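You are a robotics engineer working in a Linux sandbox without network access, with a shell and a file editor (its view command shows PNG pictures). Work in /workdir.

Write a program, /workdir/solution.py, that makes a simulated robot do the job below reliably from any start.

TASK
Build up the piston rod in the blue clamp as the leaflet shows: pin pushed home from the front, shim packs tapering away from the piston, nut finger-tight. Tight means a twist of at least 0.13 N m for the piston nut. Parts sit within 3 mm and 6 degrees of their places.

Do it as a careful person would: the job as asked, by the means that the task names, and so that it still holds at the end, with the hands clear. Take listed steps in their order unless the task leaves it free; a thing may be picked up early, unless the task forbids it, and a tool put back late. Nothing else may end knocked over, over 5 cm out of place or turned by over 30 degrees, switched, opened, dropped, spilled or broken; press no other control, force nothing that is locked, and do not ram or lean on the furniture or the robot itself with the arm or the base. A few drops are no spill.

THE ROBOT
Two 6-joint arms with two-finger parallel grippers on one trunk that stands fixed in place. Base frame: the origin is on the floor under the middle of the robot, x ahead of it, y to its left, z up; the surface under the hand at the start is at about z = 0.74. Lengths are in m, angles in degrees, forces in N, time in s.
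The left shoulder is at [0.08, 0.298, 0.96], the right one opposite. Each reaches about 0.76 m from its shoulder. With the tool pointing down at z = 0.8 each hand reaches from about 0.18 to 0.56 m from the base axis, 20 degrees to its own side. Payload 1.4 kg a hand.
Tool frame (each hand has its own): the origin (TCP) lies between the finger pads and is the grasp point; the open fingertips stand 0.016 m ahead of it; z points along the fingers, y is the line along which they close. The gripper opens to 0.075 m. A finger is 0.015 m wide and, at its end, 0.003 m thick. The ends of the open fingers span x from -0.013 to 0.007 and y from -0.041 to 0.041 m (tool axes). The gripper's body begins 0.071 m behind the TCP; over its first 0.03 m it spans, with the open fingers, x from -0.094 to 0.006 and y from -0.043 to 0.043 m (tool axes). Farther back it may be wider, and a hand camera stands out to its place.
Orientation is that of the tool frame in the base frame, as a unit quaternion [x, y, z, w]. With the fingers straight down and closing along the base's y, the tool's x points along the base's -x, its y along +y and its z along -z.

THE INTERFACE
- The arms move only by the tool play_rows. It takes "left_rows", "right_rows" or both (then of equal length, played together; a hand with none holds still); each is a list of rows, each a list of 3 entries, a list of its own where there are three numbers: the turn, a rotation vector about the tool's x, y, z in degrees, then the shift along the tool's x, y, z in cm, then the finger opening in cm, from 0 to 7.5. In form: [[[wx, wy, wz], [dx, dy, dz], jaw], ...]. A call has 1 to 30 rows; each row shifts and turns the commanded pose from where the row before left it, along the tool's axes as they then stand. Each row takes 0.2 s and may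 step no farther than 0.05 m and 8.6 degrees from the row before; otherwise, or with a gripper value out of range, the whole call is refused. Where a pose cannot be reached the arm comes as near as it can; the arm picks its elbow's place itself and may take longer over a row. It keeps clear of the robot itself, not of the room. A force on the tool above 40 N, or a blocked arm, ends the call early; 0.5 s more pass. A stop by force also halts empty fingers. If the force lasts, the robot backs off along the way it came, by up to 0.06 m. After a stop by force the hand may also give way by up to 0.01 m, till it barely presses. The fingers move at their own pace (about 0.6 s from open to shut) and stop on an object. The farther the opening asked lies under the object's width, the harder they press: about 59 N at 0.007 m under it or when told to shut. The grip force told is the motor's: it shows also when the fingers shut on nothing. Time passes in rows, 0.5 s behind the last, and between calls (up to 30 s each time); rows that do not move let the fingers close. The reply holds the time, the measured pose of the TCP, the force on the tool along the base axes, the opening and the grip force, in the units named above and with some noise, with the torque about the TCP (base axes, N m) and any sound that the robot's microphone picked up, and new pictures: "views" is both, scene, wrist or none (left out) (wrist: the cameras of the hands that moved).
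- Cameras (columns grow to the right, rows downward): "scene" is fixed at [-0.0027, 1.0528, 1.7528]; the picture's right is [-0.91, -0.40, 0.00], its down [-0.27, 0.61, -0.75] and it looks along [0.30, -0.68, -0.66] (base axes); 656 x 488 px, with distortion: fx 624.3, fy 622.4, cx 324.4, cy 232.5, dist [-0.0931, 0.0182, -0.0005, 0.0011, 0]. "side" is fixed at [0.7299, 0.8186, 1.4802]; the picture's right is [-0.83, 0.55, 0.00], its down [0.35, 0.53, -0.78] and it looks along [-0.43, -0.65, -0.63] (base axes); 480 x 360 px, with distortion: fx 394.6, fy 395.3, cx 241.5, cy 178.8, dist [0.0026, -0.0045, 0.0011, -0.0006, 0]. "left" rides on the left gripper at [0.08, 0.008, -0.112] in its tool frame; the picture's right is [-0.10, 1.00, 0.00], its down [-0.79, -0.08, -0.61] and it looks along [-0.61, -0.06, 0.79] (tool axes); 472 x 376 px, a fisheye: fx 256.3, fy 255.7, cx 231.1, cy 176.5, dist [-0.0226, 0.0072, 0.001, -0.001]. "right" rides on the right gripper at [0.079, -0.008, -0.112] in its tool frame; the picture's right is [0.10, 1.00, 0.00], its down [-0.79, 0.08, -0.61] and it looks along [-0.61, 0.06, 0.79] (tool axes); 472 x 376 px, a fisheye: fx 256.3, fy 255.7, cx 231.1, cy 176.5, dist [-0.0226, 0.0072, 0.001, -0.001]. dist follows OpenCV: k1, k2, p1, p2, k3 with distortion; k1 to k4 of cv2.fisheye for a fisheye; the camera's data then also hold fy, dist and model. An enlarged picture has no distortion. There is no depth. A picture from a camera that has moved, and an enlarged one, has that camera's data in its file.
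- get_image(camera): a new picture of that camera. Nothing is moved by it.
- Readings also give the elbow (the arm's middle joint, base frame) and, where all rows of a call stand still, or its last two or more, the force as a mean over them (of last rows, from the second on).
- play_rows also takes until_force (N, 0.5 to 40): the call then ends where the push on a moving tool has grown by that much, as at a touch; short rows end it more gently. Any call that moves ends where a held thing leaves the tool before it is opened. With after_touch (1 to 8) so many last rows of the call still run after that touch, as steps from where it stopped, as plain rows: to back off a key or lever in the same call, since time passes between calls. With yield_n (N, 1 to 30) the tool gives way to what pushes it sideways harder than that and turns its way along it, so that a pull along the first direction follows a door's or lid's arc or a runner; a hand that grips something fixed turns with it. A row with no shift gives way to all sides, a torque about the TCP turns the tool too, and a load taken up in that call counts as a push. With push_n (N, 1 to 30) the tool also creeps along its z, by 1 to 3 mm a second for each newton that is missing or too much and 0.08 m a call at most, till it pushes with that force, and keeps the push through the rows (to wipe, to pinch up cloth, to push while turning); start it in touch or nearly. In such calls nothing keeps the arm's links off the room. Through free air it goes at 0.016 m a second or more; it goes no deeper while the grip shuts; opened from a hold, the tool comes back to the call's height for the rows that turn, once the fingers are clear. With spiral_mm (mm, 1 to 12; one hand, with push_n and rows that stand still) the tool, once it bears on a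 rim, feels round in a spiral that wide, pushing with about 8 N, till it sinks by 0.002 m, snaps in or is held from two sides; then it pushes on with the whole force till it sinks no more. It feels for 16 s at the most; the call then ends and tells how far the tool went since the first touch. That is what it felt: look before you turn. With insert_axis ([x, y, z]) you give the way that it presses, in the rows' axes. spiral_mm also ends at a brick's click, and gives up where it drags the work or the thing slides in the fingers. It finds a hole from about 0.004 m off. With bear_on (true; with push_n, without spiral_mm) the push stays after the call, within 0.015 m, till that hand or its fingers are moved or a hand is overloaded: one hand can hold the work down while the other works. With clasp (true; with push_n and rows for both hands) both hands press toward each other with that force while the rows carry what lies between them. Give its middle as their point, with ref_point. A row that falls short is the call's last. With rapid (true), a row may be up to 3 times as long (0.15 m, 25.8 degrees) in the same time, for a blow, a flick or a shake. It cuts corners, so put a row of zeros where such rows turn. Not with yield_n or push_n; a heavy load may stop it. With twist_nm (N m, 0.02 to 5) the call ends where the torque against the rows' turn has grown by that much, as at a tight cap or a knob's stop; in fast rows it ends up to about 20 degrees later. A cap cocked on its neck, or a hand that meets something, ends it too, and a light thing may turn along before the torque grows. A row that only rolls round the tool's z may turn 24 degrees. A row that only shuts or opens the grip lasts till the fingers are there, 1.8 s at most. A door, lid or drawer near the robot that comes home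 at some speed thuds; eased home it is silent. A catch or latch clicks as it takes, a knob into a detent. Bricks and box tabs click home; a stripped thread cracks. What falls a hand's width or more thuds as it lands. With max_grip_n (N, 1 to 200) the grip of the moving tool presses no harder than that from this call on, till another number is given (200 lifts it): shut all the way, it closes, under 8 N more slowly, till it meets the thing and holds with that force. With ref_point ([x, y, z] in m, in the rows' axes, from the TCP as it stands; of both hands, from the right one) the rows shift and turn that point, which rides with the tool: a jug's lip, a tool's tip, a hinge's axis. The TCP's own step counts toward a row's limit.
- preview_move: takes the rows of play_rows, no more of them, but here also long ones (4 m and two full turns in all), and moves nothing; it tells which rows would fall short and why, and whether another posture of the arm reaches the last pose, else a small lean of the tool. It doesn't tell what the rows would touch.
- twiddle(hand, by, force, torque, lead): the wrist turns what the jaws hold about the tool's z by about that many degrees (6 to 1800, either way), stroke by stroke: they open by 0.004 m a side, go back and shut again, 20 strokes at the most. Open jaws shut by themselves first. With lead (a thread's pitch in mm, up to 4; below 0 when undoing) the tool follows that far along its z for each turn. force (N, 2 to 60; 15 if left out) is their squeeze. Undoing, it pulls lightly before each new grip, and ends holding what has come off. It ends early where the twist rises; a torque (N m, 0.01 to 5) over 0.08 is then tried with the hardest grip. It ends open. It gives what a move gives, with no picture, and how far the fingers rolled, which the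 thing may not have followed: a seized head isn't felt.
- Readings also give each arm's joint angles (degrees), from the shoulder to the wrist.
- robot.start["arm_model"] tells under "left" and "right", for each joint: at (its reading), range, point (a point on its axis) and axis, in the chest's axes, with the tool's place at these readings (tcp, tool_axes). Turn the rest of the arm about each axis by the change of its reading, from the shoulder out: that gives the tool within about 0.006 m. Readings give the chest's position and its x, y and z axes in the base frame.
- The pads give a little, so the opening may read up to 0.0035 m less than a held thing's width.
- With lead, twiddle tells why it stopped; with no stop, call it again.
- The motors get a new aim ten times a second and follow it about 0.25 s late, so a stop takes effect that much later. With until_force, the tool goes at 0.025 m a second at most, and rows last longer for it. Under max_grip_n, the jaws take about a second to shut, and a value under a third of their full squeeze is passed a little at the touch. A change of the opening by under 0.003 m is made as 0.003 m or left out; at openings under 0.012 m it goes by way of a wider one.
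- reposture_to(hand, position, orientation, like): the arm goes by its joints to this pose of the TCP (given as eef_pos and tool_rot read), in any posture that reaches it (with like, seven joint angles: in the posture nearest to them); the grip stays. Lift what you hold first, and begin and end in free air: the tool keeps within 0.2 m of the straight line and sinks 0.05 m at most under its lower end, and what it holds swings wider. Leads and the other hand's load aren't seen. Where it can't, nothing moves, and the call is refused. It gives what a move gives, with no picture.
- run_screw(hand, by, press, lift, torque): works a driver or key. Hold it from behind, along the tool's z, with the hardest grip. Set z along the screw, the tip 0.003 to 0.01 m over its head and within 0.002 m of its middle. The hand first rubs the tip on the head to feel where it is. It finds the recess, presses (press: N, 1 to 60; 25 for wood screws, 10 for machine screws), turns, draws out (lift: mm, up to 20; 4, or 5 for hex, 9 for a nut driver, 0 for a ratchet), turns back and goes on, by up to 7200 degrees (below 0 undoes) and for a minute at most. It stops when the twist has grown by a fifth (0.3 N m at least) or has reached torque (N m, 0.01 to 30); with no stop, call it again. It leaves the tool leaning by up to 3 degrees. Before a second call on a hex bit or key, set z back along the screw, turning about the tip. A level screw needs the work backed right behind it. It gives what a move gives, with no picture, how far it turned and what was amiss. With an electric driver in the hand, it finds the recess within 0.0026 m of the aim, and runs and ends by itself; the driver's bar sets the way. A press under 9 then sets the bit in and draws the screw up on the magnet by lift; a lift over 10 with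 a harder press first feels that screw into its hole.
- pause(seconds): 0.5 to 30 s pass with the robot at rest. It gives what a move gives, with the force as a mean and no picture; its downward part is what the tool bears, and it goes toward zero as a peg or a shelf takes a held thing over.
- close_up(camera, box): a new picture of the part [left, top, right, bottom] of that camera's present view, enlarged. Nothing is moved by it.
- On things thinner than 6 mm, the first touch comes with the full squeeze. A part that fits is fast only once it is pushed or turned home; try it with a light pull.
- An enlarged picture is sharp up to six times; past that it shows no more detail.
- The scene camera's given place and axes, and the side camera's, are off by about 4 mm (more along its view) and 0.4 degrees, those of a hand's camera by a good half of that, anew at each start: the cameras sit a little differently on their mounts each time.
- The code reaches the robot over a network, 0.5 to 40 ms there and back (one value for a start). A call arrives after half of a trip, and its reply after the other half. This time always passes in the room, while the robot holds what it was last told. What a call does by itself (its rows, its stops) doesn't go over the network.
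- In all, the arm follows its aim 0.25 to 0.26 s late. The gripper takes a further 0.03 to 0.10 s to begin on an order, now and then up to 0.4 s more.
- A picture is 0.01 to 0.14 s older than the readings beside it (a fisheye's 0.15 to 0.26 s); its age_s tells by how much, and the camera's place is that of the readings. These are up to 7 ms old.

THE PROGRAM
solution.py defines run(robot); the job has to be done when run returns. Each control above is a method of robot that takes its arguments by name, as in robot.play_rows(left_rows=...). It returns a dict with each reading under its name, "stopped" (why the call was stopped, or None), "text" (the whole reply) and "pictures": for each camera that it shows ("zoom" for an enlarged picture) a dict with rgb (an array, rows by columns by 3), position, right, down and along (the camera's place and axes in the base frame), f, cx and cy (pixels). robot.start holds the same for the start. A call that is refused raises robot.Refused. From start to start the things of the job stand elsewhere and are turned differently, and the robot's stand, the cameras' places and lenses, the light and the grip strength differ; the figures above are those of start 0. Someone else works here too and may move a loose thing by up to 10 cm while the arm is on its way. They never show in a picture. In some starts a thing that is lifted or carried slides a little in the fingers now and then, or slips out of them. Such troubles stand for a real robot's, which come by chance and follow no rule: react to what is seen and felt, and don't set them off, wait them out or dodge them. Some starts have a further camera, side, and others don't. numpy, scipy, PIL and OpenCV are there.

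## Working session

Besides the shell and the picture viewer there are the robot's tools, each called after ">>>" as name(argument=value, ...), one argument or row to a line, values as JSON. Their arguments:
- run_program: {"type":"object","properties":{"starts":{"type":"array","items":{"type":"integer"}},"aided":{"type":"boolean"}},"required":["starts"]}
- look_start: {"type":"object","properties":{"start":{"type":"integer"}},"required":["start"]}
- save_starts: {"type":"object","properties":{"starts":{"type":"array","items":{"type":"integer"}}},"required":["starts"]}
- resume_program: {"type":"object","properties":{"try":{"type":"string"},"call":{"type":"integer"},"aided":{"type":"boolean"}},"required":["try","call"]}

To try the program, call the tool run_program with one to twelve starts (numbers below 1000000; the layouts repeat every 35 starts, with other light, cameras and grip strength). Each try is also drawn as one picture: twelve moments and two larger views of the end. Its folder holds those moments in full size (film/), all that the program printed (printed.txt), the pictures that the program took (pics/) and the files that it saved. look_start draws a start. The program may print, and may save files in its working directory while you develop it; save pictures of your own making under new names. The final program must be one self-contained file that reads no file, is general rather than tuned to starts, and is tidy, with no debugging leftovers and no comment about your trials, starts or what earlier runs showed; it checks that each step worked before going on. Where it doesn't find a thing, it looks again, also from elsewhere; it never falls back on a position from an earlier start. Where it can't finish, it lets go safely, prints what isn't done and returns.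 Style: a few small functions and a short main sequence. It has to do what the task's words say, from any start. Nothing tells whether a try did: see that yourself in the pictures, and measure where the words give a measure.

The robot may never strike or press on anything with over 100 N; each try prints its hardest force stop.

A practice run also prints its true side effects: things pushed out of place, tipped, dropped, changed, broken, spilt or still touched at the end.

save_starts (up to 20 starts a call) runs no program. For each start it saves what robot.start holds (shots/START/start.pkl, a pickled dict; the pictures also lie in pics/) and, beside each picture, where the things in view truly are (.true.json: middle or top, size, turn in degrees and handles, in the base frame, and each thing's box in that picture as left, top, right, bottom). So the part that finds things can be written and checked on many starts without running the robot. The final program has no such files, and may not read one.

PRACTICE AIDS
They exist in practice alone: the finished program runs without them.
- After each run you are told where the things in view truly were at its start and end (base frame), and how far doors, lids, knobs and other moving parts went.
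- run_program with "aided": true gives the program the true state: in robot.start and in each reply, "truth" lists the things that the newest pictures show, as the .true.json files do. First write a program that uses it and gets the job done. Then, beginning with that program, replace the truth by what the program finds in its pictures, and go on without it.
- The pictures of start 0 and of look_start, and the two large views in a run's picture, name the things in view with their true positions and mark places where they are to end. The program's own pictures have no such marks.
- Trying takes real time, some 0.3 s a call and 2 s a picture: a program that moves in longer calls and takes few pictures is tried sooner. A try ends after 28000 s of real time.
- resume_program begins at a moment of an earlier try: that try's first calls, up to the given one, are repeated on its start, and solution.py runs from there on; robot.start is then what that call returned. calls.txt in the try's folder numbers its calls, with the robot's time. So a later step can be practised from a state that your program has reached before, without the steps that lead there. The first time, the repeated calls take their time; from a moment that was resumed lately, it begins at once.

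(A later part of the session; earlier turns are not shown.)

```bash
cd /workdir/dev; cat src/g_bench.py src/h_take.py
```

```text
# ------------------------------------------------------------------- bench

class Bench:
    """What is known of the table: the clamp, the loose parts and what is built up."""

    def __init__(self, robot):
        self.arms = [Arm(robot, "left", 1), Arm(robot, "right", -1)]
        self.rod, self.pin, self.nut = Rod(), Pin(), Nut()
        self.loose = [self.rod, self.pin, *stacked(rings()), self.nut]
        self.clamp, self.stack = rough_clamp(robot.start["pictures"]), []
        self.stands, self.marks, self.first_views = {}, {}, {}

    @property
    def plate(self):
        return Solid(self.clamp, TABLE + 0.017, half=(0.05, 0.07))

    def surroundings(self, but=None):
        """The solids beside the work. The leaflet behind it counts as a wall."""
        wall = max([self.clamp.p[0] + 0.18] + [part.pose.p[0] + 0.045 for part in self.loose[:1] if part.pose])
        parts = [part.solid() for part in self.loose if part.pose and part is not but]
        return [self.plate, Solid(Pose([wall + 1, 0, 0]), 1.05, half=(1, 1))] + sum(self.stands.values(), parts)

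    def solids(self, but=None):
        return self.surroundings(but) + self.stack + [Solid(self.clamp, TABLE + BLOCK[2], half=BLOCK[:2])]

    def travel(self, arm, goal):
        for other in self.arms:
            if other is not arm:
                other.park(self.solids())
        arm.travel(goal, self.solids(arm.part))

    def park(self):
        for arm in self.arms:
            arm.park(self.solids())

    def tiles(self, shift):
        """Pictures from above of all the table."""
        for arm, rows in zip(self.arms, ((0.52, 0.3, 0.08), (-0.1, -0.32))):
            arm.jaw = OPEN
            for target in [np.array([x, y, TABLE]) + shift for k, y in enumerate(rows) for x in (0.31, 0.5, 0.68)[::(-1) ** k]]:
                for q in itertools.islice(viewpoints(arm, target), 4):
                    try:
                        arm.travel(arm.pose_at(q), [UNKNOWN] + self.stack[:1])
                    except Trouble:
                        continue
                    #~ TAG[0]='tile'
                    view = arm.look(target, TILE, True)
                    view.hide(self.clamp(turned((46, 60), (40, 237), sides=8)) if self.stack else [])
                    view.target = target
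                    self.first_views.setdefault(tuple(target), view)
                    yield view
                    break
            arm.park([UNKNOWN] + self.stack[:1])

    def close_looks(self, point, half):
        """Enlarged pictures of a point, each from another direction."""
        sights = []
        for arm in sorted(self.arms, key=lambda arm: norm(point - arm.root)):
            for tool in map(arm.pose_at, viewpoints(arm, point)):
                sight = unit(point - (tool @ arm.mount).p)
                if all(sight @ other < 0.93 for other in sights):
                    sights.append(sight)
                    self.travel(arm, tool)
                    #~ TAG[0]='near'
                    yield arm.look(point, half, True)

    def seek(self, part, views):
        """The pose of a part that may have fallen anywhere, or None."""
        spots = sorted((row for view in views for row in odd_spots(view, self.first_views[tuple(view.target)], part)),
                       key=lambda row: -row[0])
        if part.pose and part is not self.rod:
            spots.insert(1, (0, part.pose(part.bulk), part.pose.p + UP))
        others = [other.pose(other.bulk) for other in self.loose if other.pose and other is not part]
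        best, tried, part.on_stand = (0.55, None), [], False
        for weight, spot, eye in spots:
            if best[0] < 0.72 and len(tried) < 6 and all(norm((spot - other)[:2]) > 0.016 for other in tried + others):
                tried.append(spot)
                looks = list(itertools.islice(self.close_looks(spot, min(0.04 + part.span, 0.1)), 2))
                score, pose = recognise(looks, part, spot, eye) if looks else best
                #~ log(' seek w %.2f'%weight,spot,len(looks),'score %.2f'%score,pose and (pose(part.middle),'tilt %.0f'%(90-elevation(pose.R@part.axis))),now())
                if score > best[0] and all(norm((pose(part.bulk) - other)[:2]) > 0.006 for other in others):
                    best = score, pose
        return best[1]

    def survey(self):
        """Finds the loose parts, looking again from elsewhere while some are missing."""
        self.park()
        views, first, sought = [], self.loose[0], [part for part in self.loose if part is not self.rod and not part.astray]
        for shift in ([0, 0, 0], [-0.07, 0.09, 0]):
            views += self.tiles(shift)
            found = find_parts(views, sought, self.plate)
            #~ log('survey',now(),'missing',[p.name for p in sought if p not in found],{p.name:(P.p.round(3).tolist()) for p,P in found.items() if p.pose and norm(p.pose.p-P.p)>.008})
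            for part in sought:
                part.pose = found.get(part)
            self.note_stands()
            if first.astray or not (first.pose or first is self.rod):
                first.pose, first.astray = self.seek(first, views), True
                self.park()
            if first is self.rod and not (first.astray and first.pose) and self.pin.pose:
                first.pose, first.on_stand, first.astray = self.pin.pose @ self.pin.socket, True, False
            if all(part.pose for part in self.loose):
                break

    def note_stands(self):
        self.stands.update({part: part.stand() for part in self.loose if part.pose and part.on_stand})
        pegs = [stand[0].pose.p[:2] for stand in self.stands.values() if stand and stand[0].top > PEG]
        if len(pegs) > 2:
            middle, size, angle = cv2.minAreaRect(np.float32(pegs))
            self.stands["board"] = [Solid(Pose(level(middle, 0), turn(UP * angle)), TABLE + 0.01, half=np.array(size) / 2 + 0.03)]

    def free_spot(self, arms, part):
        """A roomy place on the table, handy for some arms, at which to set a part down."""
        spots = lattice([0.3, -0.4, TABLE], [0.5, 0.55, TABLE], 0.02)
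        room = np.min([solid.distance(spots) for solid in self.solids(part)], 0)
        effort = np.max([abs(norm((spots - arm.root)[:, :2], axis=1) - 0.36) for arm in arms], 0)
        return spots[np.argmax(np.minimum(room, 0.08 + part.height / 2) - 0.3 * effort - 0.06 * norm(spots - part.pose.p, axis=1))]

    def mark(self, arm, part):
        """Where this arm last found what a part's home is reckoned from."""
        return self.marks.get((arm, part.on_rod), self.clamp @ self.rod.home @ Pose(UP * TIP) if part.on_rod else self.clamp)

    def landmark(self, arm, part, doubt):
        """The same, as the arm's camera sees it now."""
        guess = self.mark(arm, part)
        point, half, shape = ((UP * -0.026, 0.032, tip_shape(TIP - max(part.depth, 0.012))) if part.on_rod
                              else ([-0.011, 0, 0.045], 0.06, clamp_shape))
        #~ TAG[0]=part.name.replace(' ','')+'_mark'
        view = arm.look(guess(point), half, True)
        pose, share = locate(view, shape, guess, [0.7, 0.7, 1, doubt, doubt, 0.002])
        #~ log(' mark',fmt(guess.inv@pose),round(share,2))
        if share < 0.45:
            return guess
        self.marks[arm, part.on_rod] = Pose(pose.p, self.clamp.R)
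        return pose

    def note_fitted(self, part):
        home, top = self.clamp @ self.rod.home, TABLE + self.rod.home.p[2] + TIP
        self.stack.append(Solid(home, top, 0.007) if part is self.rod else
                          Solid(home @ Pose(EX * -0.037), TABLE + 0.057, half=(0.015, 0.011)) if part is self.pin else
                          Solid(home, top - part.depth + part.height, part.radius))
        self.loose.remove(part)


# ------------------------------------------------------------------ taking

SIGHT = np.linspace([0.08, 0, -0.112], GRASP, 16)[1:-3]
LEANS = (-35, -25, -15, 0, 15, 30, 45, 55)


def opening(part):
    return min(OPEN, 2 * part.radius + (0.012 if part.astray else 0.018))


def merit(arm, tools, solids, jaw, least=0.005):
    """How well the hand can stand in all these poses: the room it has, less for a twisted wrist."""
    postures = [arm.posture(tool) for tool in tools]
    if not all(reachable(q, 2.5) for q in postures):
        return -np.inf
    room = min(arm.clearance(q, solids, jaw, SIGHT) for q in postures)
    return min(room, 0.02) + 0.02 - 1.5e-4 * abs(postures[0][4:]).max() if room > least else -np.inf


def obstacles(bench, part):
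    """The solids round a part, without the one that it lies on."""
    hold = part.hold
    return [solid for solid in bench.solids(part)
            if solid.top > hold[2] + 0.012 or solid.distance(level(hold, 0)[None]) > -0.002]


def grips(bench, arm, part, lean, least=0.005):
    """The hand's poses for taking a part at a lean, with their merits."""
    hold, solids = part.hold, obstacles(bench, part)
    tools = [hand_at(hold, heading, lean) for heading in part.headings(bearing(hold - arm.root))]
    rated = [(merit(arm, [tool, tool + UP * 0.04], solids, opening(part), least), tool) for tool in tools]
    return [pair for pair in rated if pair[0] > 0 and not (part.thin and lean < 0)]


def plan_fit(bench, part):
    """The arm, and its poses for taking a part and for holding it at the start of its way in; or None."""
    best, around, stops = (0, None), bench.surroundings(part), [part.way * -0.02, part.way * min(part.depth, 0.09)]
    for (rank, lean), arm in itertools.product(enumerate(part.leans if part.ready else ()), bench.arms):
        if best[0] > 0.08 - 0.003 * rank:
            break
        goal, takes = bench.mark(arm, part) @ part.home + part.way * -part.depth, grips(bench, arm, part, lean)
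        if part.on_rod:
            target = goal.p + UP * (part.hold - part.pose.p)[2]
            pairs = [(take, hand_at(target, bearing(target - arm.root) + aside, lean))
                     for take in sorted(takes, key=lambda take: take[0])[-1:] for aside in range(-60, 61, 15)]
        else:
            pairs = [(take, goal @ Pose(R=turn(UP * spin)) @ part.pose.inv @ take[1]) for take in takes for spin in part.symmetries]
        for (ease, take), put in pairs:
            score = ease + merit(arm, [put + way for way in stops], around, opening(part), 0.002) - 0.003 * rank
            if score > best[0] and elevation(put.R[:, 0]) < 0:
                best = score, (arm, take, put)
    return best[1]


def moves(bench, part, arm, fitter):
    """The ways in which an arm can set a part down for the arm that is to fit it: rows of score, arm and its two poses."""
    spot = bench.free_spot([arm, fitter], part)
    outward, axis, solids = bearing(spot - fitter.root), part.pose.R @ part.axis, bench.solids(part)
    puts = [hand_at(spot + UP * 0.012, heading, lean) for heading in range(-180, 180, 15) for lean in LEANS]
    puts = [(merit(arm, [put, put + UP * 0.04], solids, opening(part)), put) for put in puts]
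    takes = [take for lean in LEANS for take in grips(bench, arm, part, lean, -0.002)]
    return [(1000 * (a + b) - part.awkwardness(put.R @ take.R.T @ axis, outward), arm, take, Pose(spot, put.R))
            for a, take in takes for b, put in puts if b > 0]


def plan_move(bench, part):
    """The arm, and its poses for taking a part and for setting it down where it is easier to fit; or None."""
    plans, pose = [], part.pose
    for arms in itertools.product(bench.arms, repeat=2):
        for score, arm, take, put in sorted(moves(bench, part, *arms), key=lambda move: move[0])[-1:]:
            landing = part.laid(put.p, put.R @ take.R.T @ pose.R)
            part.pose = toppled(part, landing)
            plans.append((bool(plan_fit(bench, part)), score, (arm, take, landing @ pose.inv @ take)))
            part.pose = pose
    return max(plans, key=lambda plan: plan[:2])[2] if plans else None


def toppled(part, pose):
    """How a part comes to rest on the table when it is let go in a pose."""
    axis = pose.R @ part.axis
    rise = 90 * np.round(elevation(axis) / 90) if part.sided or not part.on_rod else 90 * np.sign(axis[2])
    R = turn(unit(np.cross(axis, UP) + 1e-9) * (rise - elevation(axis))) @ pose.R
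    return part.righted(part.laid(level(pose(part.middle), TABLE), R))


def sight(arm, part, doubt):
    """Looks whether a part lies where it is thought to, and notes its exact pose."""
    #~ TAG[0]=part.name.replace(' ','')+'_sight'
    view = arm.look(part.pose(part.middle), max(part.radius, 0.02) + 3 * doubt + 0.003)
    spread = [5, 5, 8] + [doubt] * 3 if part.astray else [0.7, 0.7, 8, doubt, doubt, min(doubt, 0.003)]
    pose, share = locate(view, part.resting, part.pose, spread, part.spins)
    #~ log(' sight',fmt(part.pose.inv@pose),round(share,2),'col %.1f'%part.off_colour(view,pose))
    if share > 0.5:
        part.pose = pose
    return share > 0.5


def take(bench, arm, part, tool):
    """Takes a part and lifts it, with the hand leaning and heading about as in tool."""
    def over_part():
        turns = (part.headings(heading) - heading + 180) % 360 - 180
        aside = min(turns, key=abs)
        R = turn(UP * aside * (abs(aside) < 35)) @ tool.R
        return Pose(part.hold - R @ GRASP, R)

    heading, arm.jaw = bearing(tool.R[:, 1]) - 90, opening(part)
    if len(part.spins) == 1 and part.ready:
        part.pose = part.pose @ Pose(R=turn(UP * (heading - bearing(part.pose.R[:, 0]))))
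    back = level(tool.R[:, 2], 0) * -0.035 if part is bench.rod and part.erect else UP * 0.04
    bench.travel(arm, tool + back)
    if not sight(arm, part, 0.006):
        raise Trouble("it is no longer where it was")
    arm.settle(over_part() + back / 3, 0.002)
    for trim in UP * [[0], [-0.002], [0.002]]:
        arm.settle(over_part() + trim, 0.001)
        sight(arm, part, 0.0012)
        arm.settle(over_part() + trim, 0.0007)
        if part.thin:
            arm.slide(over_part() + UP * -0.012, -UP, 0.004)
        arm.grip(0, part.squeeze)
        #~ show(arm,' grip',over_part())
        if 0.75 * part.width < arm.width < part.width + 0.0035:
            break
        arm.grip(opening(part))
    else:
        part.astray = True
        arm.move(arm.tool + back)
        raise Trouble("the grip missed it")
    held = arm.tool.inv @ part.pose
    arm.part, arm.held = part, held + EY * -held(part.core)[1]
    arm.glide(arm.tool + UP * part.sunk, 0.005)
    arm.shift(UP * 0.03)


def set_down(bench, arm, tool):
    """Lowers what is held to where it lies when the hand is at tool, and lets go."""
    part = arm.part
    bench.travel(arm, tool + UP * 0.04)
    arm.settle(tool + UP * (part.sunk + 0.004), 0.001)
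    arm.slide(tool + UP * -0.004, -UP, 0.004, (0.003, 0.005) * part.on_stand)
    #~ show(arm,' down',tool)
    arm.release(opening(part))
    arm.shift(UP * 0.04) if part is not bench.rod else arm.back_off()


def fetch(bench, part):
    """Takes a part so that it can be fitted, setting it down elsewhere first where that is needed.
    Gives the arm and its pose at the start of the part's way in."""
    for _ in range(4):
        direct = plan_fit(bench, part)
        plan = direct or plan_move(bench, part)
        if not plan:
            raise Trouble("it lies out of reach")
        arm, tool, put = plan
        #~ log(' plan' if direct else ' move',arm.name,'lean %.0f %.0f'%(-elevation(tool.R[:,0]),-elevation(put.R[:,0])),arm.posture(tool).round(),arm.posture(put).round(),tool.p,put.p)
        take(bench, arm, part, tool)
        if direct:
            return arm, put
        landing = put @ arm.held
        part.on_stand, part.astray = False, True
        part.pose = part.laid(level(landing(part.middle), TABLE), landing.R)
        set_down(bench, arm, part.pose @ arm.held.inv)
        part.pose = toppled(part, part.pose)
    raise Trouble("it could not be brought to hand")


def look_in_hand(arm):
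    """Notes how the part sits in the hand now, since it may have slid."""
    part, held = arm.part, arm.held

    def beside_pads(eye):
        outline = part.squeezed(arm.width)(eye)
        x, y, z = (held(outline[:, :3]) - GRASP).T
        return outline[(abs(y) < arm.width / 2 - 0.0002) | (np.hypot(x, z) > 0.025)]

    #~ TAG[0]=part.name.replace(' ','')+'_hand'
    view = arm.look((arm.tool @ held)(part.middle), max(part.radius, 0.015, min(part.height, 0.044) / 2) + 0.008)
    pose, share = locate(view, beside_pads, arm.tool @ held, [1.5, 1.5, 3, 0.0012, 0.0012, 0.0012])
    if share < 0.75:
        wide = locate(view, beside_pads, arm.tool @ held, [3, 3, 3, 0.004, 0.004, 0.004], range(-20, 21, 5), held.R[1])
        #~ log(' narrow',fmt(held.inv@arm.tool.inv@pose),round(share,2),'wide',fmt(held.inv@arm.tool.inv@wide[0]),round(wide[1],2))
        pose, share = wide if wide[1] > share + 0.12 else (pose, share)
    #~ log(' in hand',fmt(held.inv@arm.tool.inv@pose),round(share,2))
    if share > 0.4:
        arm.held = arm.tool.inv @ pose


def let_go(bench):
    """Puts whatever is held back where it was taken from."""
    for arm in bench.arms:
        if arm.part:
            set_down(bench, arm, arm.part.pose @ arm.held.inv)
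```

```bash
cd /workdir/dev; cat src/i_fit.py src/j_nut.py src/k_main.py; cat hooks.py z5.py y0.py
```

```text
# ----------------------------------------------------------------- fitting

ATTEMPTS = 6


def enter(arm, mouth, way):
    """Moves what is held along a way that begins at an edge, feeling about if it catches there.
    mouth is the hand's pose at that edge. Tells whether it got to the end."""
    axis = unit(way)
    if not arm.settle(mouth + axis * -0.007, 0.001):
        return False
    arm.glide(mouth + axis * -0.0015, 0.003)
    #~ show(arm,' hover',mouth)
    left = arm.slide(mouth + way, axis, 0.006 + 0.006 * abs(axis[0]), (0.003, 0.004, 0.0055))
    #~ show(arm,' slid left %.1f'%(left*1e3),mouth)
    return left < 0.002 + 0.1 * norm(way)


def line_up(bench, arm, doubt):
    """Looks at the part in the hand and at where it goes. Gives the hand's pose for their first touch."""
    part = arm.part
    look_in_hand(arm)
    goal = bench.landmark(arm, part, doubt) @ part.home @ Pose(part.way * -part.depth)
    if part.on_rod:
        goal = Pose(goal.p, turn(UP * bearing((arm.tool @ arm.held).R[:, 0])))
    return goal @ arm.held.inv


def insert(bench, arm):
    """Brings the part in the hand as far along its way as the hand can go."""
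    part = arm.part
    way = bench.clamp.R @ part.way
    for _ in range(4):
        arm.settle(line_up(bench, arm, 0.004) + way * -0.010, 0.0015)
        mouth = line_up(bench, arm, 0.002)
        if all(enter(arm, mouth + way * start, way * (end - start)) for start, end in part.stages(mouth, arm.held)):
            return
        arm.glide(arm.tool + way * ((mouth.p - arm.tool.p) @ way - 0.015), 0.01)
    raise Trouble("it caught on its way in")


def shortfall(bench, arm, part, expected=(0,)):
    """How far a part is seen to stand short of its home; infinite if it is not seen there."""
    home = (bench.mark(arm, part) if part.on_rod else bench.landmark(arm, part, 0.003)) @ part.home
    spread = [1, 1, 3, 0.002, 0.002, 0.002] if part.on_rod else [0.5] * 3 + list(0.0004 + 0.003 * abs(part.way))
    #~ TAG[0]=part.name.replace(' ','')+'_seat'
    view = arm.look(home(part.middle - 0.03 * EX * part.way), 0.032 + 0.01 * part.way[0], True)
    pose, share = max((locate(view, part.fitted, home @ Pose(part.way * -gap), spread, part.spins) for gap in expected),
                      key=lambda found: found[1])
    #~ log(' seat',fmt(home.inv@pose),round(share,2))
    return -home.inv(pose.p) @ part.way if share > 0.55 else np.inf


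def inspect(bench, part, expected=(0,)):
    """The same from a better place, and the arm that looked."""
    point = (bench.mark(None, part) @ part.home)(part.middle - 0.03 * EX * part.way)
    for lean, arm, aside in itertools.product((45, 35, 55), sorted(bench.arms, key=lambda arm: norm(point - arm.root)), (0, 25, -25)):
        heading, arm.jaw = bearing(point - arm.root) + aside, OPEN
        tool = hand_at(point + turn(UP * heading) @ [-0.06, 0, 0.05], heading, lean)
        if merit(arm, [tool], bench.solids(), OPEN) > 0:
            bench.travel(arm, tool)
            return shortfall(bench, arm, part, expected), arm
    return np.inf, None


def push_pin(bench, gap):
    """Pushes on the pin's knob with the tips of the shut fingers."""
    for heading, lean, arm in itertools.product((0, 30, 50, 65), (40, 30), sorted(bench.arms, key=lambda arm: norm(bench.clamp.p - arm.root))):
        home = bench.mark(arm, bench.pin) @ bench.pin.home
        axis, R = home.R[:, 0], home.R @ turn(EY * -15) @ attitude(-heading * arm.side, lean)
        end = Pose(home(EX * -KNOB) - R @ [-0.002, 0, 0.015], R)
        start = end + axis * -(gap + 0.01)
        if merit(arm, [start, start + UP * 0.03, end], bench.surroundings() + bench.stack[:1], 0.001) > 0:
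            #~ log(' push',arm.name,heading,lean,arm.posture(start).round())
            arm.jaw = 0
            bench.travel(arm, start + UP * 0.03)
            arm.settle(start, 0.001)
            left = arm.slide(end + axis * 0.002, axis, 0.018)
            #~ show(arm,' pushed left %.1f'%(left*1e3),end)
            return arm.shift(axis * -0.02 + UP * 0.03)


def pin_goes_home(bench):
    """Checks the pin and pushes it while it stands out. Tells whether it is home."""
    for _ in range(4):
        gap = inspect(bench, bench.pin, np.arange(0, 0.04, 0.009))[0]
        #~ log('pin gap %.1f'%(gap*1e3),now())
        if not 0.0012 < gap < PIN_LENGTH:
            break
        push_pin(bench, gap)
    return gap < 0.0025


def is_fitted(bench, part):
    return pin_goes_home(bench) if part is bench.pin else abs(inspect(bench, part)[0]) < 0.005


def fit_part(bench, part):
    """Takes a part to its place and lets go. Tells whether it is seen to sit there."""
    arm, put = fetch(bench, part)
    #~ trial(bench,arm,put)
    bench.travel(arm, put + part.way * -0.016 + UP * 0.004)
    insert(bench, arm)
    arm.release(opening(part))
    part.astray = True
    seated = part is not bench.pin and abs(shortfall(bench, arm, part)) < 0.004
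    arm.back_off()
    return seated or is_fitted(bench, part)


def install(bench, part):
    """Fits a part; where that fails, looks for it anew and starts over."""
    for attempt in range(ATTEMPTS):
        #~ log('==',part.name,attempt,now())
        try:
            if attempt:
                let_go(bench)
                part.astray |= attempt > 1 and part.on_rod
                bench.survey()
            if fit_part(bench, part) if part.pose else is_fitted(bench, part):
                return bench.note_fitted(part)
            why = "it does not sit right" if part.pose else "it was not found"
        except Trouble as trouble:
            why = trouble
        #~ log('TROUBLE',why,now())
    raise Trouble("%s: %s" % (part.name, why))


# --------------------------------------------------------------------- nut

PITCH, TIGHT, WIDE, SNUG = 0.00125, 0.27, 0.036, 0.014


class Spanner:
    """Turns the nut on the rod by strokes of a leaning hand about the rod's axis."""

    def __init__(self, bench):
        self.bench, self.nut = bench, bench.nut
        for self.sweep, spare, self.lean, self.arm, aside in itertools.product(
                (120, 60), (10, 6, 3), (45, 50, 55, 60), bench.arms, (0, -4, 4)):
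            tip = bench.mark(self.arm, self.nut).p
            self.middle = bearing(tip - self.arm.root) + aside
            if all(reachable(self.arm.posture(hand_at(tip, self.middle + self.sweep * side, self.lean)), spare)
                   for side in (-0.5, 0, 0.5)):
                return
        raise Trouble("the nut is out of reach")

    def approach(self, first):
        """Looks at the nut and sets the open fingers at its flats, heading at first or up to 60 degrees on.
        Gives the point between them and how far the nut stands above its seat."""
        arm, nut = self.arm, self.nut
        seat, arm.jaw = self.bench.mark(arm, nut) @ nut.seat, WIDE
        self.bench.travel(arm, hand_at(seat(UP * 0.038), first - 30, self.lean))
        #~ TAG[0]='nut_on'
        view = arm.look(seat(UP * 0.008), 0.026, True)
        pose, share = locate(view, nut.shape, seat + UP * 0.003, [1, 1, 8, 0.003, 0.003, 0.003], nut.all_spins)
        #~ log(' nut',fmt(seat.inv@pose),round(share,2),now())
        if share < 0.45:
            raise Trouble("the nut is not seen on the rod")
        centre, heading = pose.p + UP * 0.0102, first - (first - bearing(pose.R[:, 0]) - 30) % 60
        arm.settle(hand_at(centre + UP * 0.012, heading, self.lean), 0.003)
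        arm.settle(hand_at(centre, heading, self.lean), 0.0008)
        return centre, pose.p[2] - seat.p[2]

    def run_down(self):
        """Spins the nut on with a light grip till it resists."""
        arm, first, last = self.arm, self.middle + self.sweep / 2, self.middle - self.sweep / 2
        centre, height = self.approach(first)
        trim, lowest = arm.aim.p - arm.read.p, centre[2] - max(height, 0)
        for _ in range(int(2500 / self.sweep)):
            centre[2] = max(centre[2] - PITCH * self.sweep / 360, lowest)
            arm.jaw = SNUG
            stopped = arm.swing(centre + trim, self.lean, last, 15, twist_nm=0.12)
            #~ show(arm,' stroke %s %.2f'%(stopped and stopped[:60],self.twist()),hand_at(centre,last,self.lean))
            if stopped or arm.width > self.nut.width + 0.0006:
                break
            arm.jaw = WIDE
            arm.swing(centre + trim, self.lean, first)
            miss = centre - arm.tool(GRASP)
            #~ show(arm,' back',hand_at(centre,first,self.lean))
            trim += 0.6 * miss
            if norm(miss) > 0.0025:
                arm.settle(hand_at(centre, first, self.lean), 0.0012)
        self.let_go()

    def twist(self):
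        arm = self.arm
        return (arm.torque - np.cross(arm.tool.R @ GRASP, arm.force))[2]

    def tighten(self):
        """Turns the nut in small steps with a hard grip. Tells whether it is tight on its seat."""
        arm, twist = self.arm, 0
        centre, height = self.approach(self.middle + 45)
        arm.grip(0)
        trim, heading = arm.aim.p - arm.read.p, bearing(arm.tool.R[:, 2])
        end = max(heading - 50, self.middle - 50)
        while heading > end and twist < TIGHT and abs(arm.width - self.nut.width) < 0.0018:
            heading -= 4 if twist < 0.1 else 2
            arm.swing(centre + trim, self.lean, heading)
            twist = self.twist()
            #~ log('  tight h %.1f lag %.1f'%(heading,bearing(arm.tool.R[:,2])-heading),'twist %.2f'%twist,arm.torque[2],arm.force,arm.width)
        self.let_go()
        return twist >= TIGHT and height < 0.004

    def let_go(self):
        self.arm.grip(WIDE)
        self.arm.shift(UP * 0.028)


def screw_nut_down(bench):
    spanner = Spanner(bench)
    #~ log('spanner',spanner.arm.name,spanner.sweep,spanner.lean,now())
    for _ in range(4):
        spanner.run_down()
        if spanner.tighten():
            return
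    raise Trouble("the nut is not tight")


# -------------------------------------------------------------------- main

def build(bench):
    bench.arms[1].park([UNKNOWN])
    bench.clamp = measure_arms(bench.arms, bench.clamp)
    bench.survey()
    for part in list(bench.loose):
        #~ if skip(bench,part):continue
        install(bench, part)
        #~ stash(bench,part.name.replace(' ',''))
    screw_nut_down(bench)
    if not pin_goes_home(bench):
        raise Trouble("the pin is not home")


def run(robot):
    #~ robot=Spy(robot)
    bench = Bench(robot)
    for step in (build, let_go, Bench.park):
        try:
            step(bench)
        except (Trouble, robot.Refused) as trouble:
            print("Not done:", trouble, "| still loose:", ", ".join(part.name for part in bench.loose) or "nothing")
    #~ log('END',now())
import pickle, time
from PIL import Image
np.set_printoptions(precision=4,suppress=True,linewidth=200)
_L=open('log.txt','a'); _N=[0]; TAG=['cal']; SAVE=[True]; DEBUG=[]; _T=[0,time.time(),time.process_time()]; BARE=False; DROP=[None]; TRUTH={}
def log(*a): print(*a,file=_L,flush=True)
def now(): return '#%d t=%d real=%d cpu=%d'%(_N[0],_T[0],time.time()-_T[1],time.process_time()-_T[2])
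def fmt(P): return str((P.p*1000).round(1))+str(turn_of(P.R).round(1))
def skip(bench,part): return BARE and part.on_rod and part is not bench.nut and (bench.loose.append(bench.loose.pop(bench.loose.index(part))) or True)
def trial(bench,arm,put): pass
class Spy:
    def __init__(s,r): s._r=r; s.start=r.start; s.Refused=r.Refused; s.last=r.start
    def __getattr__(s,n):
        f=getattr(s._r,n)
        def call(**k):
            drop=n=='play_rows' and DROP[0] is not None
            if drop:
                key=[a for a in k if a.endswith('_rows')][0];rows=k[key];j=int(DROP[0]*len(rows));DROP[0]=None
                k[key]=rows[:j]+[[a,b,6.5] for a,b,c in rows[j:j+3]];log(' DROP at row',j,'of',len(rows))
            r=f(**k);_N[0]+=1
            if drop:r['stopped']='injected: the held thing left the tool';log(' dropped near',r[key[:-5]+'_eef_pos'])
            for t in r.get('truth') or ():TRUTH[t['name'],t['size'][0],tuple(np.round(t['centre'],2))]=t
            if 'left_eef_pos' in r:s.last=r;_T[0]=r['t']
            x=[l[:200] for l in r.get('text','').split('\n') if l and not l.startswith(('left_','right_','chest','t:','left joints','right joints','truth','stopped')) and 'stops so far' not in l]
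            if n not in('close_up','get_image','preview_move') and (x or r.get('stopped')): log('  !#%d'%_N[0],n,{a:b for a,b in k.items() if 'rows' not in a},'STOP',r.get('stopped'),x)
            return r
        return call
_look=Arm.look
def _look2(self,point,half,*a,**k):
    v=_look(self,point,half,*a,**k);v.name='%04d_%s'%(_N[0],TAG[0])
    if SAVE[0]:
        pic=dict(v.lens,rgb=cv2.imencode('.jpg',v.rgb,[1,97,cv2.IMWRITE_JPEG_SAMPLING_FACTOR,cv2.IMWRITE_JPEG_SAMPLING_FACTOR_444])[1])
        pickle.dump(dict(pic=pic,cam=(v.pose.p,v.pose.R),tool=(self.tool.p,self.tool.R),w=self.width,point=point,arm=self.name,clear=np.packbits(v.clear),held=self.part and (self.held.p,self.held.R)),open(v.name+'.pkl','wb'))
    return v
Arm.look=_look2
_fit=fit
def fit(view,shape,pose,*a,**k):
    P,share=_fit(view,shape,pose,*a,**k)
    if hasattr(view,'name') and 'tile' not in view.name:
        d=view.__dict__.setdefault('dots',{});d[getattr(shape,'__qualname__','s')]=(traced(view,shape,P)[1],share)
        im=(255*(view.rgb/255)**.8).astype(np.uint8)
        for i,(px,sh) in enumerate(d.values()):
            c=[(255,0,0),(0,255,0),(255,255,0)][i%3]
            for u in px:cv2.circle(im,(int(u[0]*16),int(u[1]*16)),17,c,-1,shift=4)
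            cv2.putText(im,'%.2f'%sh,(5+70*i,460),0,.7,c,2)
        Image.fromarray(im).save(view.name+'.jpg',quality=80)
    return P,share
def show(arm,tag='',goal=None):
    t=arm.tool;r=arm.robot.last
    log(tag,'#%d'%_N[0],*(['err',((t.p-goal.p)*1000).round(1),'rot',turn_of(t.R@goal.R.T).round(1)] if goal else [t.p]),'F',arm.force,'w',arm.width,r[arm.name+'_grasp_force'])
def stash(b,name):
    r=b.arms[0].robot
    def enc(o):
        if isinstance(o,(Pose,Solid,Part,Arm,Bench)):return ('@',type(o).__name__,id(o),{k:enc(v) for k,v in o.__dict__.items() if k not in('robot','lens','first_views')})
        if isinstance(o,(list,tuple)):return type(o)(enc(v) for v in o)
        if isinstance(o,dict):return ('%',[(enc(k),enc(v)) for k,v in o.items()])
        return o
    pickle.dump((enc(b),_N[0],[dict(a.lens,rgb=np.zeros(a.lens['rgb'].shape,np.uint8)) for a in b.arms]),open(f'state_{name}.pk','wb'));log('STASH',name,now())
def revive(robot):
    import base64,zlib
    e,n,L=pickle.loads(zlib.decompress(base64.b64decode(STATE)));_N[0]=n;seen={}
    def dec(o):
        if isinstance(o,tuple) and len(o)==4 and isinstance(o[0],str) and o[0]=='@':
            if o[2] not in seen:
                x=seen[o[2]]=object.__new__(globals()[o[1]]);x.__dict__.update({k:dec(v) for k,v in o[3].items()})
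            return seen[o[2]]
        if isinstance(o,tuple) and len(o)==2 and isinstance(o[0],str) and o[0]=='%':return {dec(k):dec(v) for k,v in o[1]}
        if isinstance(o,(list,tuple)):return type(o)(dec(v) for v in o)
        return o
    b=dec(e)
    for a,l in zip(b.arms,L):a.robot=robot;a.lens=l;a.note(robot.start)
    return b
_play=Arm.play;_V=open('verbose.txt','a')
def _play2(self,poses,**o):
    a=self.read.p;c=self.aim.p;r=_play(self,poses,**o)
    print('#%d'%_N[0],self.name[0],TAG[0],'cmd',((poses[-1].p-c)*1e3).round(1),'went',((self.read.p-a)*1e3).round(1),'lead',((self.aim.p-self.read.p)*1e3).round(1),'F',self.force,'w',self.width,self.robot.last[self.name+'_grasp_force'],'T',self.torque,file=_V,flush=True)
    return r
Arm.play=_play2
import traceback
_run=run
def run(robot):
    try:_run(robot)
    except Exception:log('CRASH',traceback.format_exc())
NAMES={'spring':'top-out spring','piston':'banded piston','rod':'eyed piston rod','pin':'clamp pin'}
COUNT,P_DROP,P_PIN,P_ROD=5,1.,.3,0
_rng=[None];_dropped=set()
def trial(bench,arm,put):
    part=arm.part
    if part in _dropped or _rng[0].uniform()>(P_ROD if part is bench.rod else P_PIN if part is bench.pin else P_DROP):_dropped.add(part);return
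    _dropped.add(part)
    for other in bench.arms:
        if other is not arm:other.park(bench.solids())
    DROP[0]=_rng[0].uniform(.1,.9)
_seek=Bench.seek
def _seek2(self,part,views):
    for t in TRUTH.values():
        if t['name']==NAMES.get(part.name,part.name) or ('shim' in part.name and 'shim' in t['name'] and abs(t['size'][0]-part.width)<.0007):log(' truth',t['centre'],t['tilt'],t['foot_top_z'])
    stash(self,'seek%d'%_N[0]);return _seek(self,part,views)
Bench.seek=_seek2
_survey=Bench.survey
def _survey2(self):TRUTH.clear();_survey(self)
Bench.survey=_survey2
def build(bench):
    bench.arms[1].park([UNKNOWN])
    bench.clamp = measure_arms(bench.arms, bench.clamp)
    bench.survey();rng=_rng[0]=np.random.default_rng(int(bench.clamp.p[0]*1e6))
    rest=bench.loose[2:];chosen=[rest[k] for k in sorted(rng.permutation(len(rest))[:COUNT])];top=SEAT;last=None;low=rest[:8]
    for part in bench.loose[:2]+chosen:
        if time.time()-_T[1]>LIMIT:break
        if part.on_rod and part is not bench.nut:
            part.recess*=bool(last and last.name=='seal head')
            if part not in low:top=max(top,SHOULDER)
            top-=part.recess;part.home,part.depth=Pose(UP*(top-TIP)),TIP-top
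        bench.loose.remove(part);bench.loose.insert(0,part)
        try:
            install(bench,part);log('DONE',part.name,now())
            if part.on_rod:top+=part.height;last=part
        except Exception as t:
            log('FAILED',t if isinstance(t,Trouble) else 'CRASH '+traceback.format_exc(),now());let_go(bench)
            if part is bench.rod:raise
            bench.loose.remove(part)
LIMIT=2400
ATTEMPTS=4
_install=install;_fails=[]
def install(bench,part):
    if _T[0]>3300 or len(_fails)>1 or time.time()-_T[1]>6500: raise Trouble('dev limit')
    try:_install(bench,part)
    except Trouble as t:
        log('FAILED',t,now());_fails.append(part.name);stash(bench,'fail'+part.name.replace(' ',''))
        if not part.on_rod or part is bench.nut:raise
        part.pose=None;bench.loose.remove(part)
        for p in bench.loose:
            if p.name in('stop plate','nut'):break
            p.home=p.home+UP*-part.height;p.depth+=part.height
def screw_nut_down(bench,f=screw_nut_down):
    if _fails:raise Trouble('skipped '+str(_fails))
    f(bench)
```

```bash
cd /workdir/runs; grep -n -A60 '== pin 0' 038_start1/log.txt | cut -c1-230 | head -90
```

```text
23:== pin 0 #152 t=189 real=372 cpu=56
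24- plan left lean 19 19 [-22.  33. 109.  20.   7. -19.] [-55.  45.  84.  40.  15. -53.] [0.4306 0.1539 0.7856] [ 0.3327 -0.0713  0.7996]
25- sight [-0.8  1.7 -1.6][0.  0.3 0. ] 0.91 col 1.5
26- sight [-0.1  0.4 -0.2][0.  0.1 0. ] 0.84 col 3.1
27- grip #165 err [-0.9  0.1 -1. ] rot [-0.4  0.1 -0.1] F [-1.  -0.2 -0.5] w 0.0204 57.1
28- DROP at row 8 of 12
29- dropped near [0.3019, -0.0563, 0.839]
30-  !#170 play_rows {} STOP injected: the held thing left the tool ['heard: thud']
31-TROUBLE it slipped out of the fingers #170 t=211 real=397 cpu=57
32-== pin 1 #170 t=211 real=397 cpu=57
33-survey #218 t=256 real=466 cpu=81 missing [] {}
34- truth [0.271, -0.095, 0.751] 7 [0.739, 0.763]
35-STASH seek218 #218 t=256 real=466 cpu=81
36- seek w 0.78 [ 0.2926 -0.0994  0.75  ] 2 score 0.54 (array([ 0.2687, -0.0971,  0.7544]), 'tilt 111') #224 t=286 real=496 cpu=86
37- seek w 0.00 [0.4392 0.1559 0.7703] 2 score 0.01 (array([0.4445, 0.1738, 0.7521]), 'tilt 85') #231 t=300 real=526 cpu=92
38- seek w 0.07 [0.4778 0.2515 0.75  ] 2 score 0.08 (array([0.4885, 0.2328, 0.7275]), 'tilt 90') #237 t=311 real=558 cpu=98
39- seek w 0.03 [ 0.2339 -0.08    0.75  ] 2 score 0.01 (array([ 0.2633, -0.0878,  0.754 ]), 'tilt 91') #245 t=334 real=583 cpu=103
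40- seek w 0.03 [0.4862 0.2946 0.75  ] 2 score 0.03 (array([0.464 , 0.2684, 0.7996]), 'tilt 92') #251 t=345 real=599 cpu=108
41- seek w 0.03 [0.4874 0.14   0.75  ] 2 score 0.02 (array([0.5066, 0.1397, 0.7445]), 'tilt 110') #257 t=355 real=616 cpu=112
42-survey #305 t=409 real=708 cpu=146 missing [] {}
43- truth [0.271, -0.095, 0.751] 7 [0.739, 0.763]
44-STASH seek305 #305 t=409 real=708 cpu=146
45- seek w 0.78 [ 0.2926 -0.0994  0.75  ] 2 score 0.50 (array([ 0.2654, -0.1021,  0.7659]), 'tilt 74') #311 t=447 real=743 cpu=152
46- seek w 0.07 [0.4778 0.2515 0.75  ] 2 score 0.08 (array([0.4659, 0.2573, 0.7676]), 'tilt 2') #318 t=460 real=761 cpu=158
47- seek w 0.06 [0.4455 0.1585 0.75  ] 2 score 0.04 (array([0.4447, 0.1736, 0.7514]), 'tilt 86') #325 t=475 real=778 cpu=163
48- seek w 0.03 [ 0.2339 -0.08    0.75  ] 2 score 0.06 (array([ 0.2631, -0.0874,  0.7545]), 'tilt 93') #332 t=493 real=799 cpu=167
49- seek w 0.03 [0.4862 0.2946 0.75  ] 2 score 0.03 (array([0.444 , 0.2958, 0.7866]), 'tilt 120') #338 t=504 real=815 cpu=172
50- seek w 0.03 [0.4874 0.14   0.75  ] 2 score 0.05 (array([0.4479, 0.1327, 0.7827]), 'tilt 123') #344 t=515 real=836 cpu=178
51- mark [-1.6  2.  -0.3][ 0.1 -0.3 -0.4] 0.69
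52- seat [-29.6  -1.   -1.1][ 0.  -0.7  0.6] 0.14
53-pin gap inf #350 t=527 real=847 cpu=179
54-TROUBLE it was not found #350 t=527 real=847 cpu=179
55-== pin 2 #350 t=527 real=847 cpu=179
56-survey #398 t=571 real=924 cpu=204 missing [] {}
57- truth [0.271, -0.095, 0.751] 7 [0.739, 0.763]
58-STASH seek398 #398 t=571 real=924 cpu=204
59- seek w 0.78 [ 0.295  -0.0994  0.75  ] 2 score 0.53 (array([ 0.2682, -0.102 ,  0.766 ]), 'tilt 68') #404 t=601 real=953 cpu=210
60- seek w 0.07 [0.4778 0.2515 0.75  ] 2 score 0.09 (array([0.4774, 0.2767, 0.7496]), 'tilt 92') #411 t=615 real=968 cpu=215
61- seek w 0.06 [0.4455 0.1585 0.75  ] 2 score 0.03 (array([0.439 , 0.1553, 0.7983]), 'tilt 1') #418 t=629 real=987 cpu=220
62- seek w 0.06 [ 0.2423 -0.1006  0.75  ] 2 score 0.11 (array([ 0.2594, -0.1013,  0.7555]), 'tilt 94') #424 t=643 real=1001 cpu=225
63- seek w 0.03 [0.4215 0.2016 0.75  ] 2 score 0.04 (array([0.4457, 0.2193, 0.7605]), 'tilt 60') #432 t=658 real=1018 cpu=230
64- seek w 0.03 [ 0.2339 -0.08    0.75  ] 2 score 0.10 (array([ 0.2622, -0.0892,  0.7559]), 'tilt 92') #439 t=676 real=1036 cpu=234
65-survey #487 t=731 real=1135 cpu=268 missing [] {}
66- truth [0.271, -0.095, 0.751] 7 [0.739, 0.763]
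67-STASH seek487 #487 t=731 real=1135 cpu=268
68- seek w 0.78 [ 0.295  -0.0994  0.75  ] 2 score 0.53 (array([ 0.2678, -0.1031,  0.7665]), 'tilt 67') #493 t=768 real=1167 cpu=275
69- seek w 0.07 [0.4778 0.2515 0.75  ] 2 score 0.12 (array([0.4916, 0.2329, 0.7214]), 'tilt 90') #500 t=782 real=1183 cpu=280
70- seek w 0.06 [0.4455 0.1585 0.75  ] 2 score 0.04 (array([0.4606, 0.1549, 0.7624]), 'tilt 94') #507 t=796 real=1197 cpu=285
71- seek w 0.06 [ 0.2423 -0.1006  0.75  ] 2 score 0.16 (array([ 0.2598, -0.1017,  0.7565]), 'tilt 95') #513 t=809 real=1211 cpu=290
72- seek w 0.03 [0.4215 0.2016 0.75  ] 2 score 0.01 (array([0.4461, 0.2022, 0.7599]), 'tilt 60') #521 t=825 real=1226 cpu=295
73- seek w 0.03 [ 0.2339 -0.08    0.75  ] 2 score 0.10 (array([ 0.2619, -0.0888,  0.7554]), 'tilt 92') #528 t=843 real=1248 cpu=300
74- mark [ 0.1 -0.2  0.6][ 0.1 -0.3 -0. ] 0.7
75- seat [-30.2  -0.6  -0.8][ 0.  -0.4  0.3] 0.19
76-pin gap inf #534 t=856 real=1261 cpu=301
77-TROUBLE it was not found #534 t=856 real=1261 cpu=301
78-== pin 3 #534 t=856 real=1261 cpu=301
79-survey #582 t=900 real=1349 cpu=326 missing [] {}
80- truth [0.271, -0.095, 0.751] 7 [0.739, 0.763]
81-STASH seek582 #582 t=900 real=1349 cpu=326
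82- seek w 0.78 [ 0.295  -0.0994  0.75  ] 2 score 0.65 (array([ 0.2692, -0.0966,  0.7512]), 'tilt 100') #588 t=931 real=1377 cpu=332
83- seek w 0.07 [0.4778 0.2515 0.75  ] 2 score 0.11 (array([0.4829, 0.2761, 0.7408]), 'tilt 92') #595 t=944 real=1397 cpu=337
```

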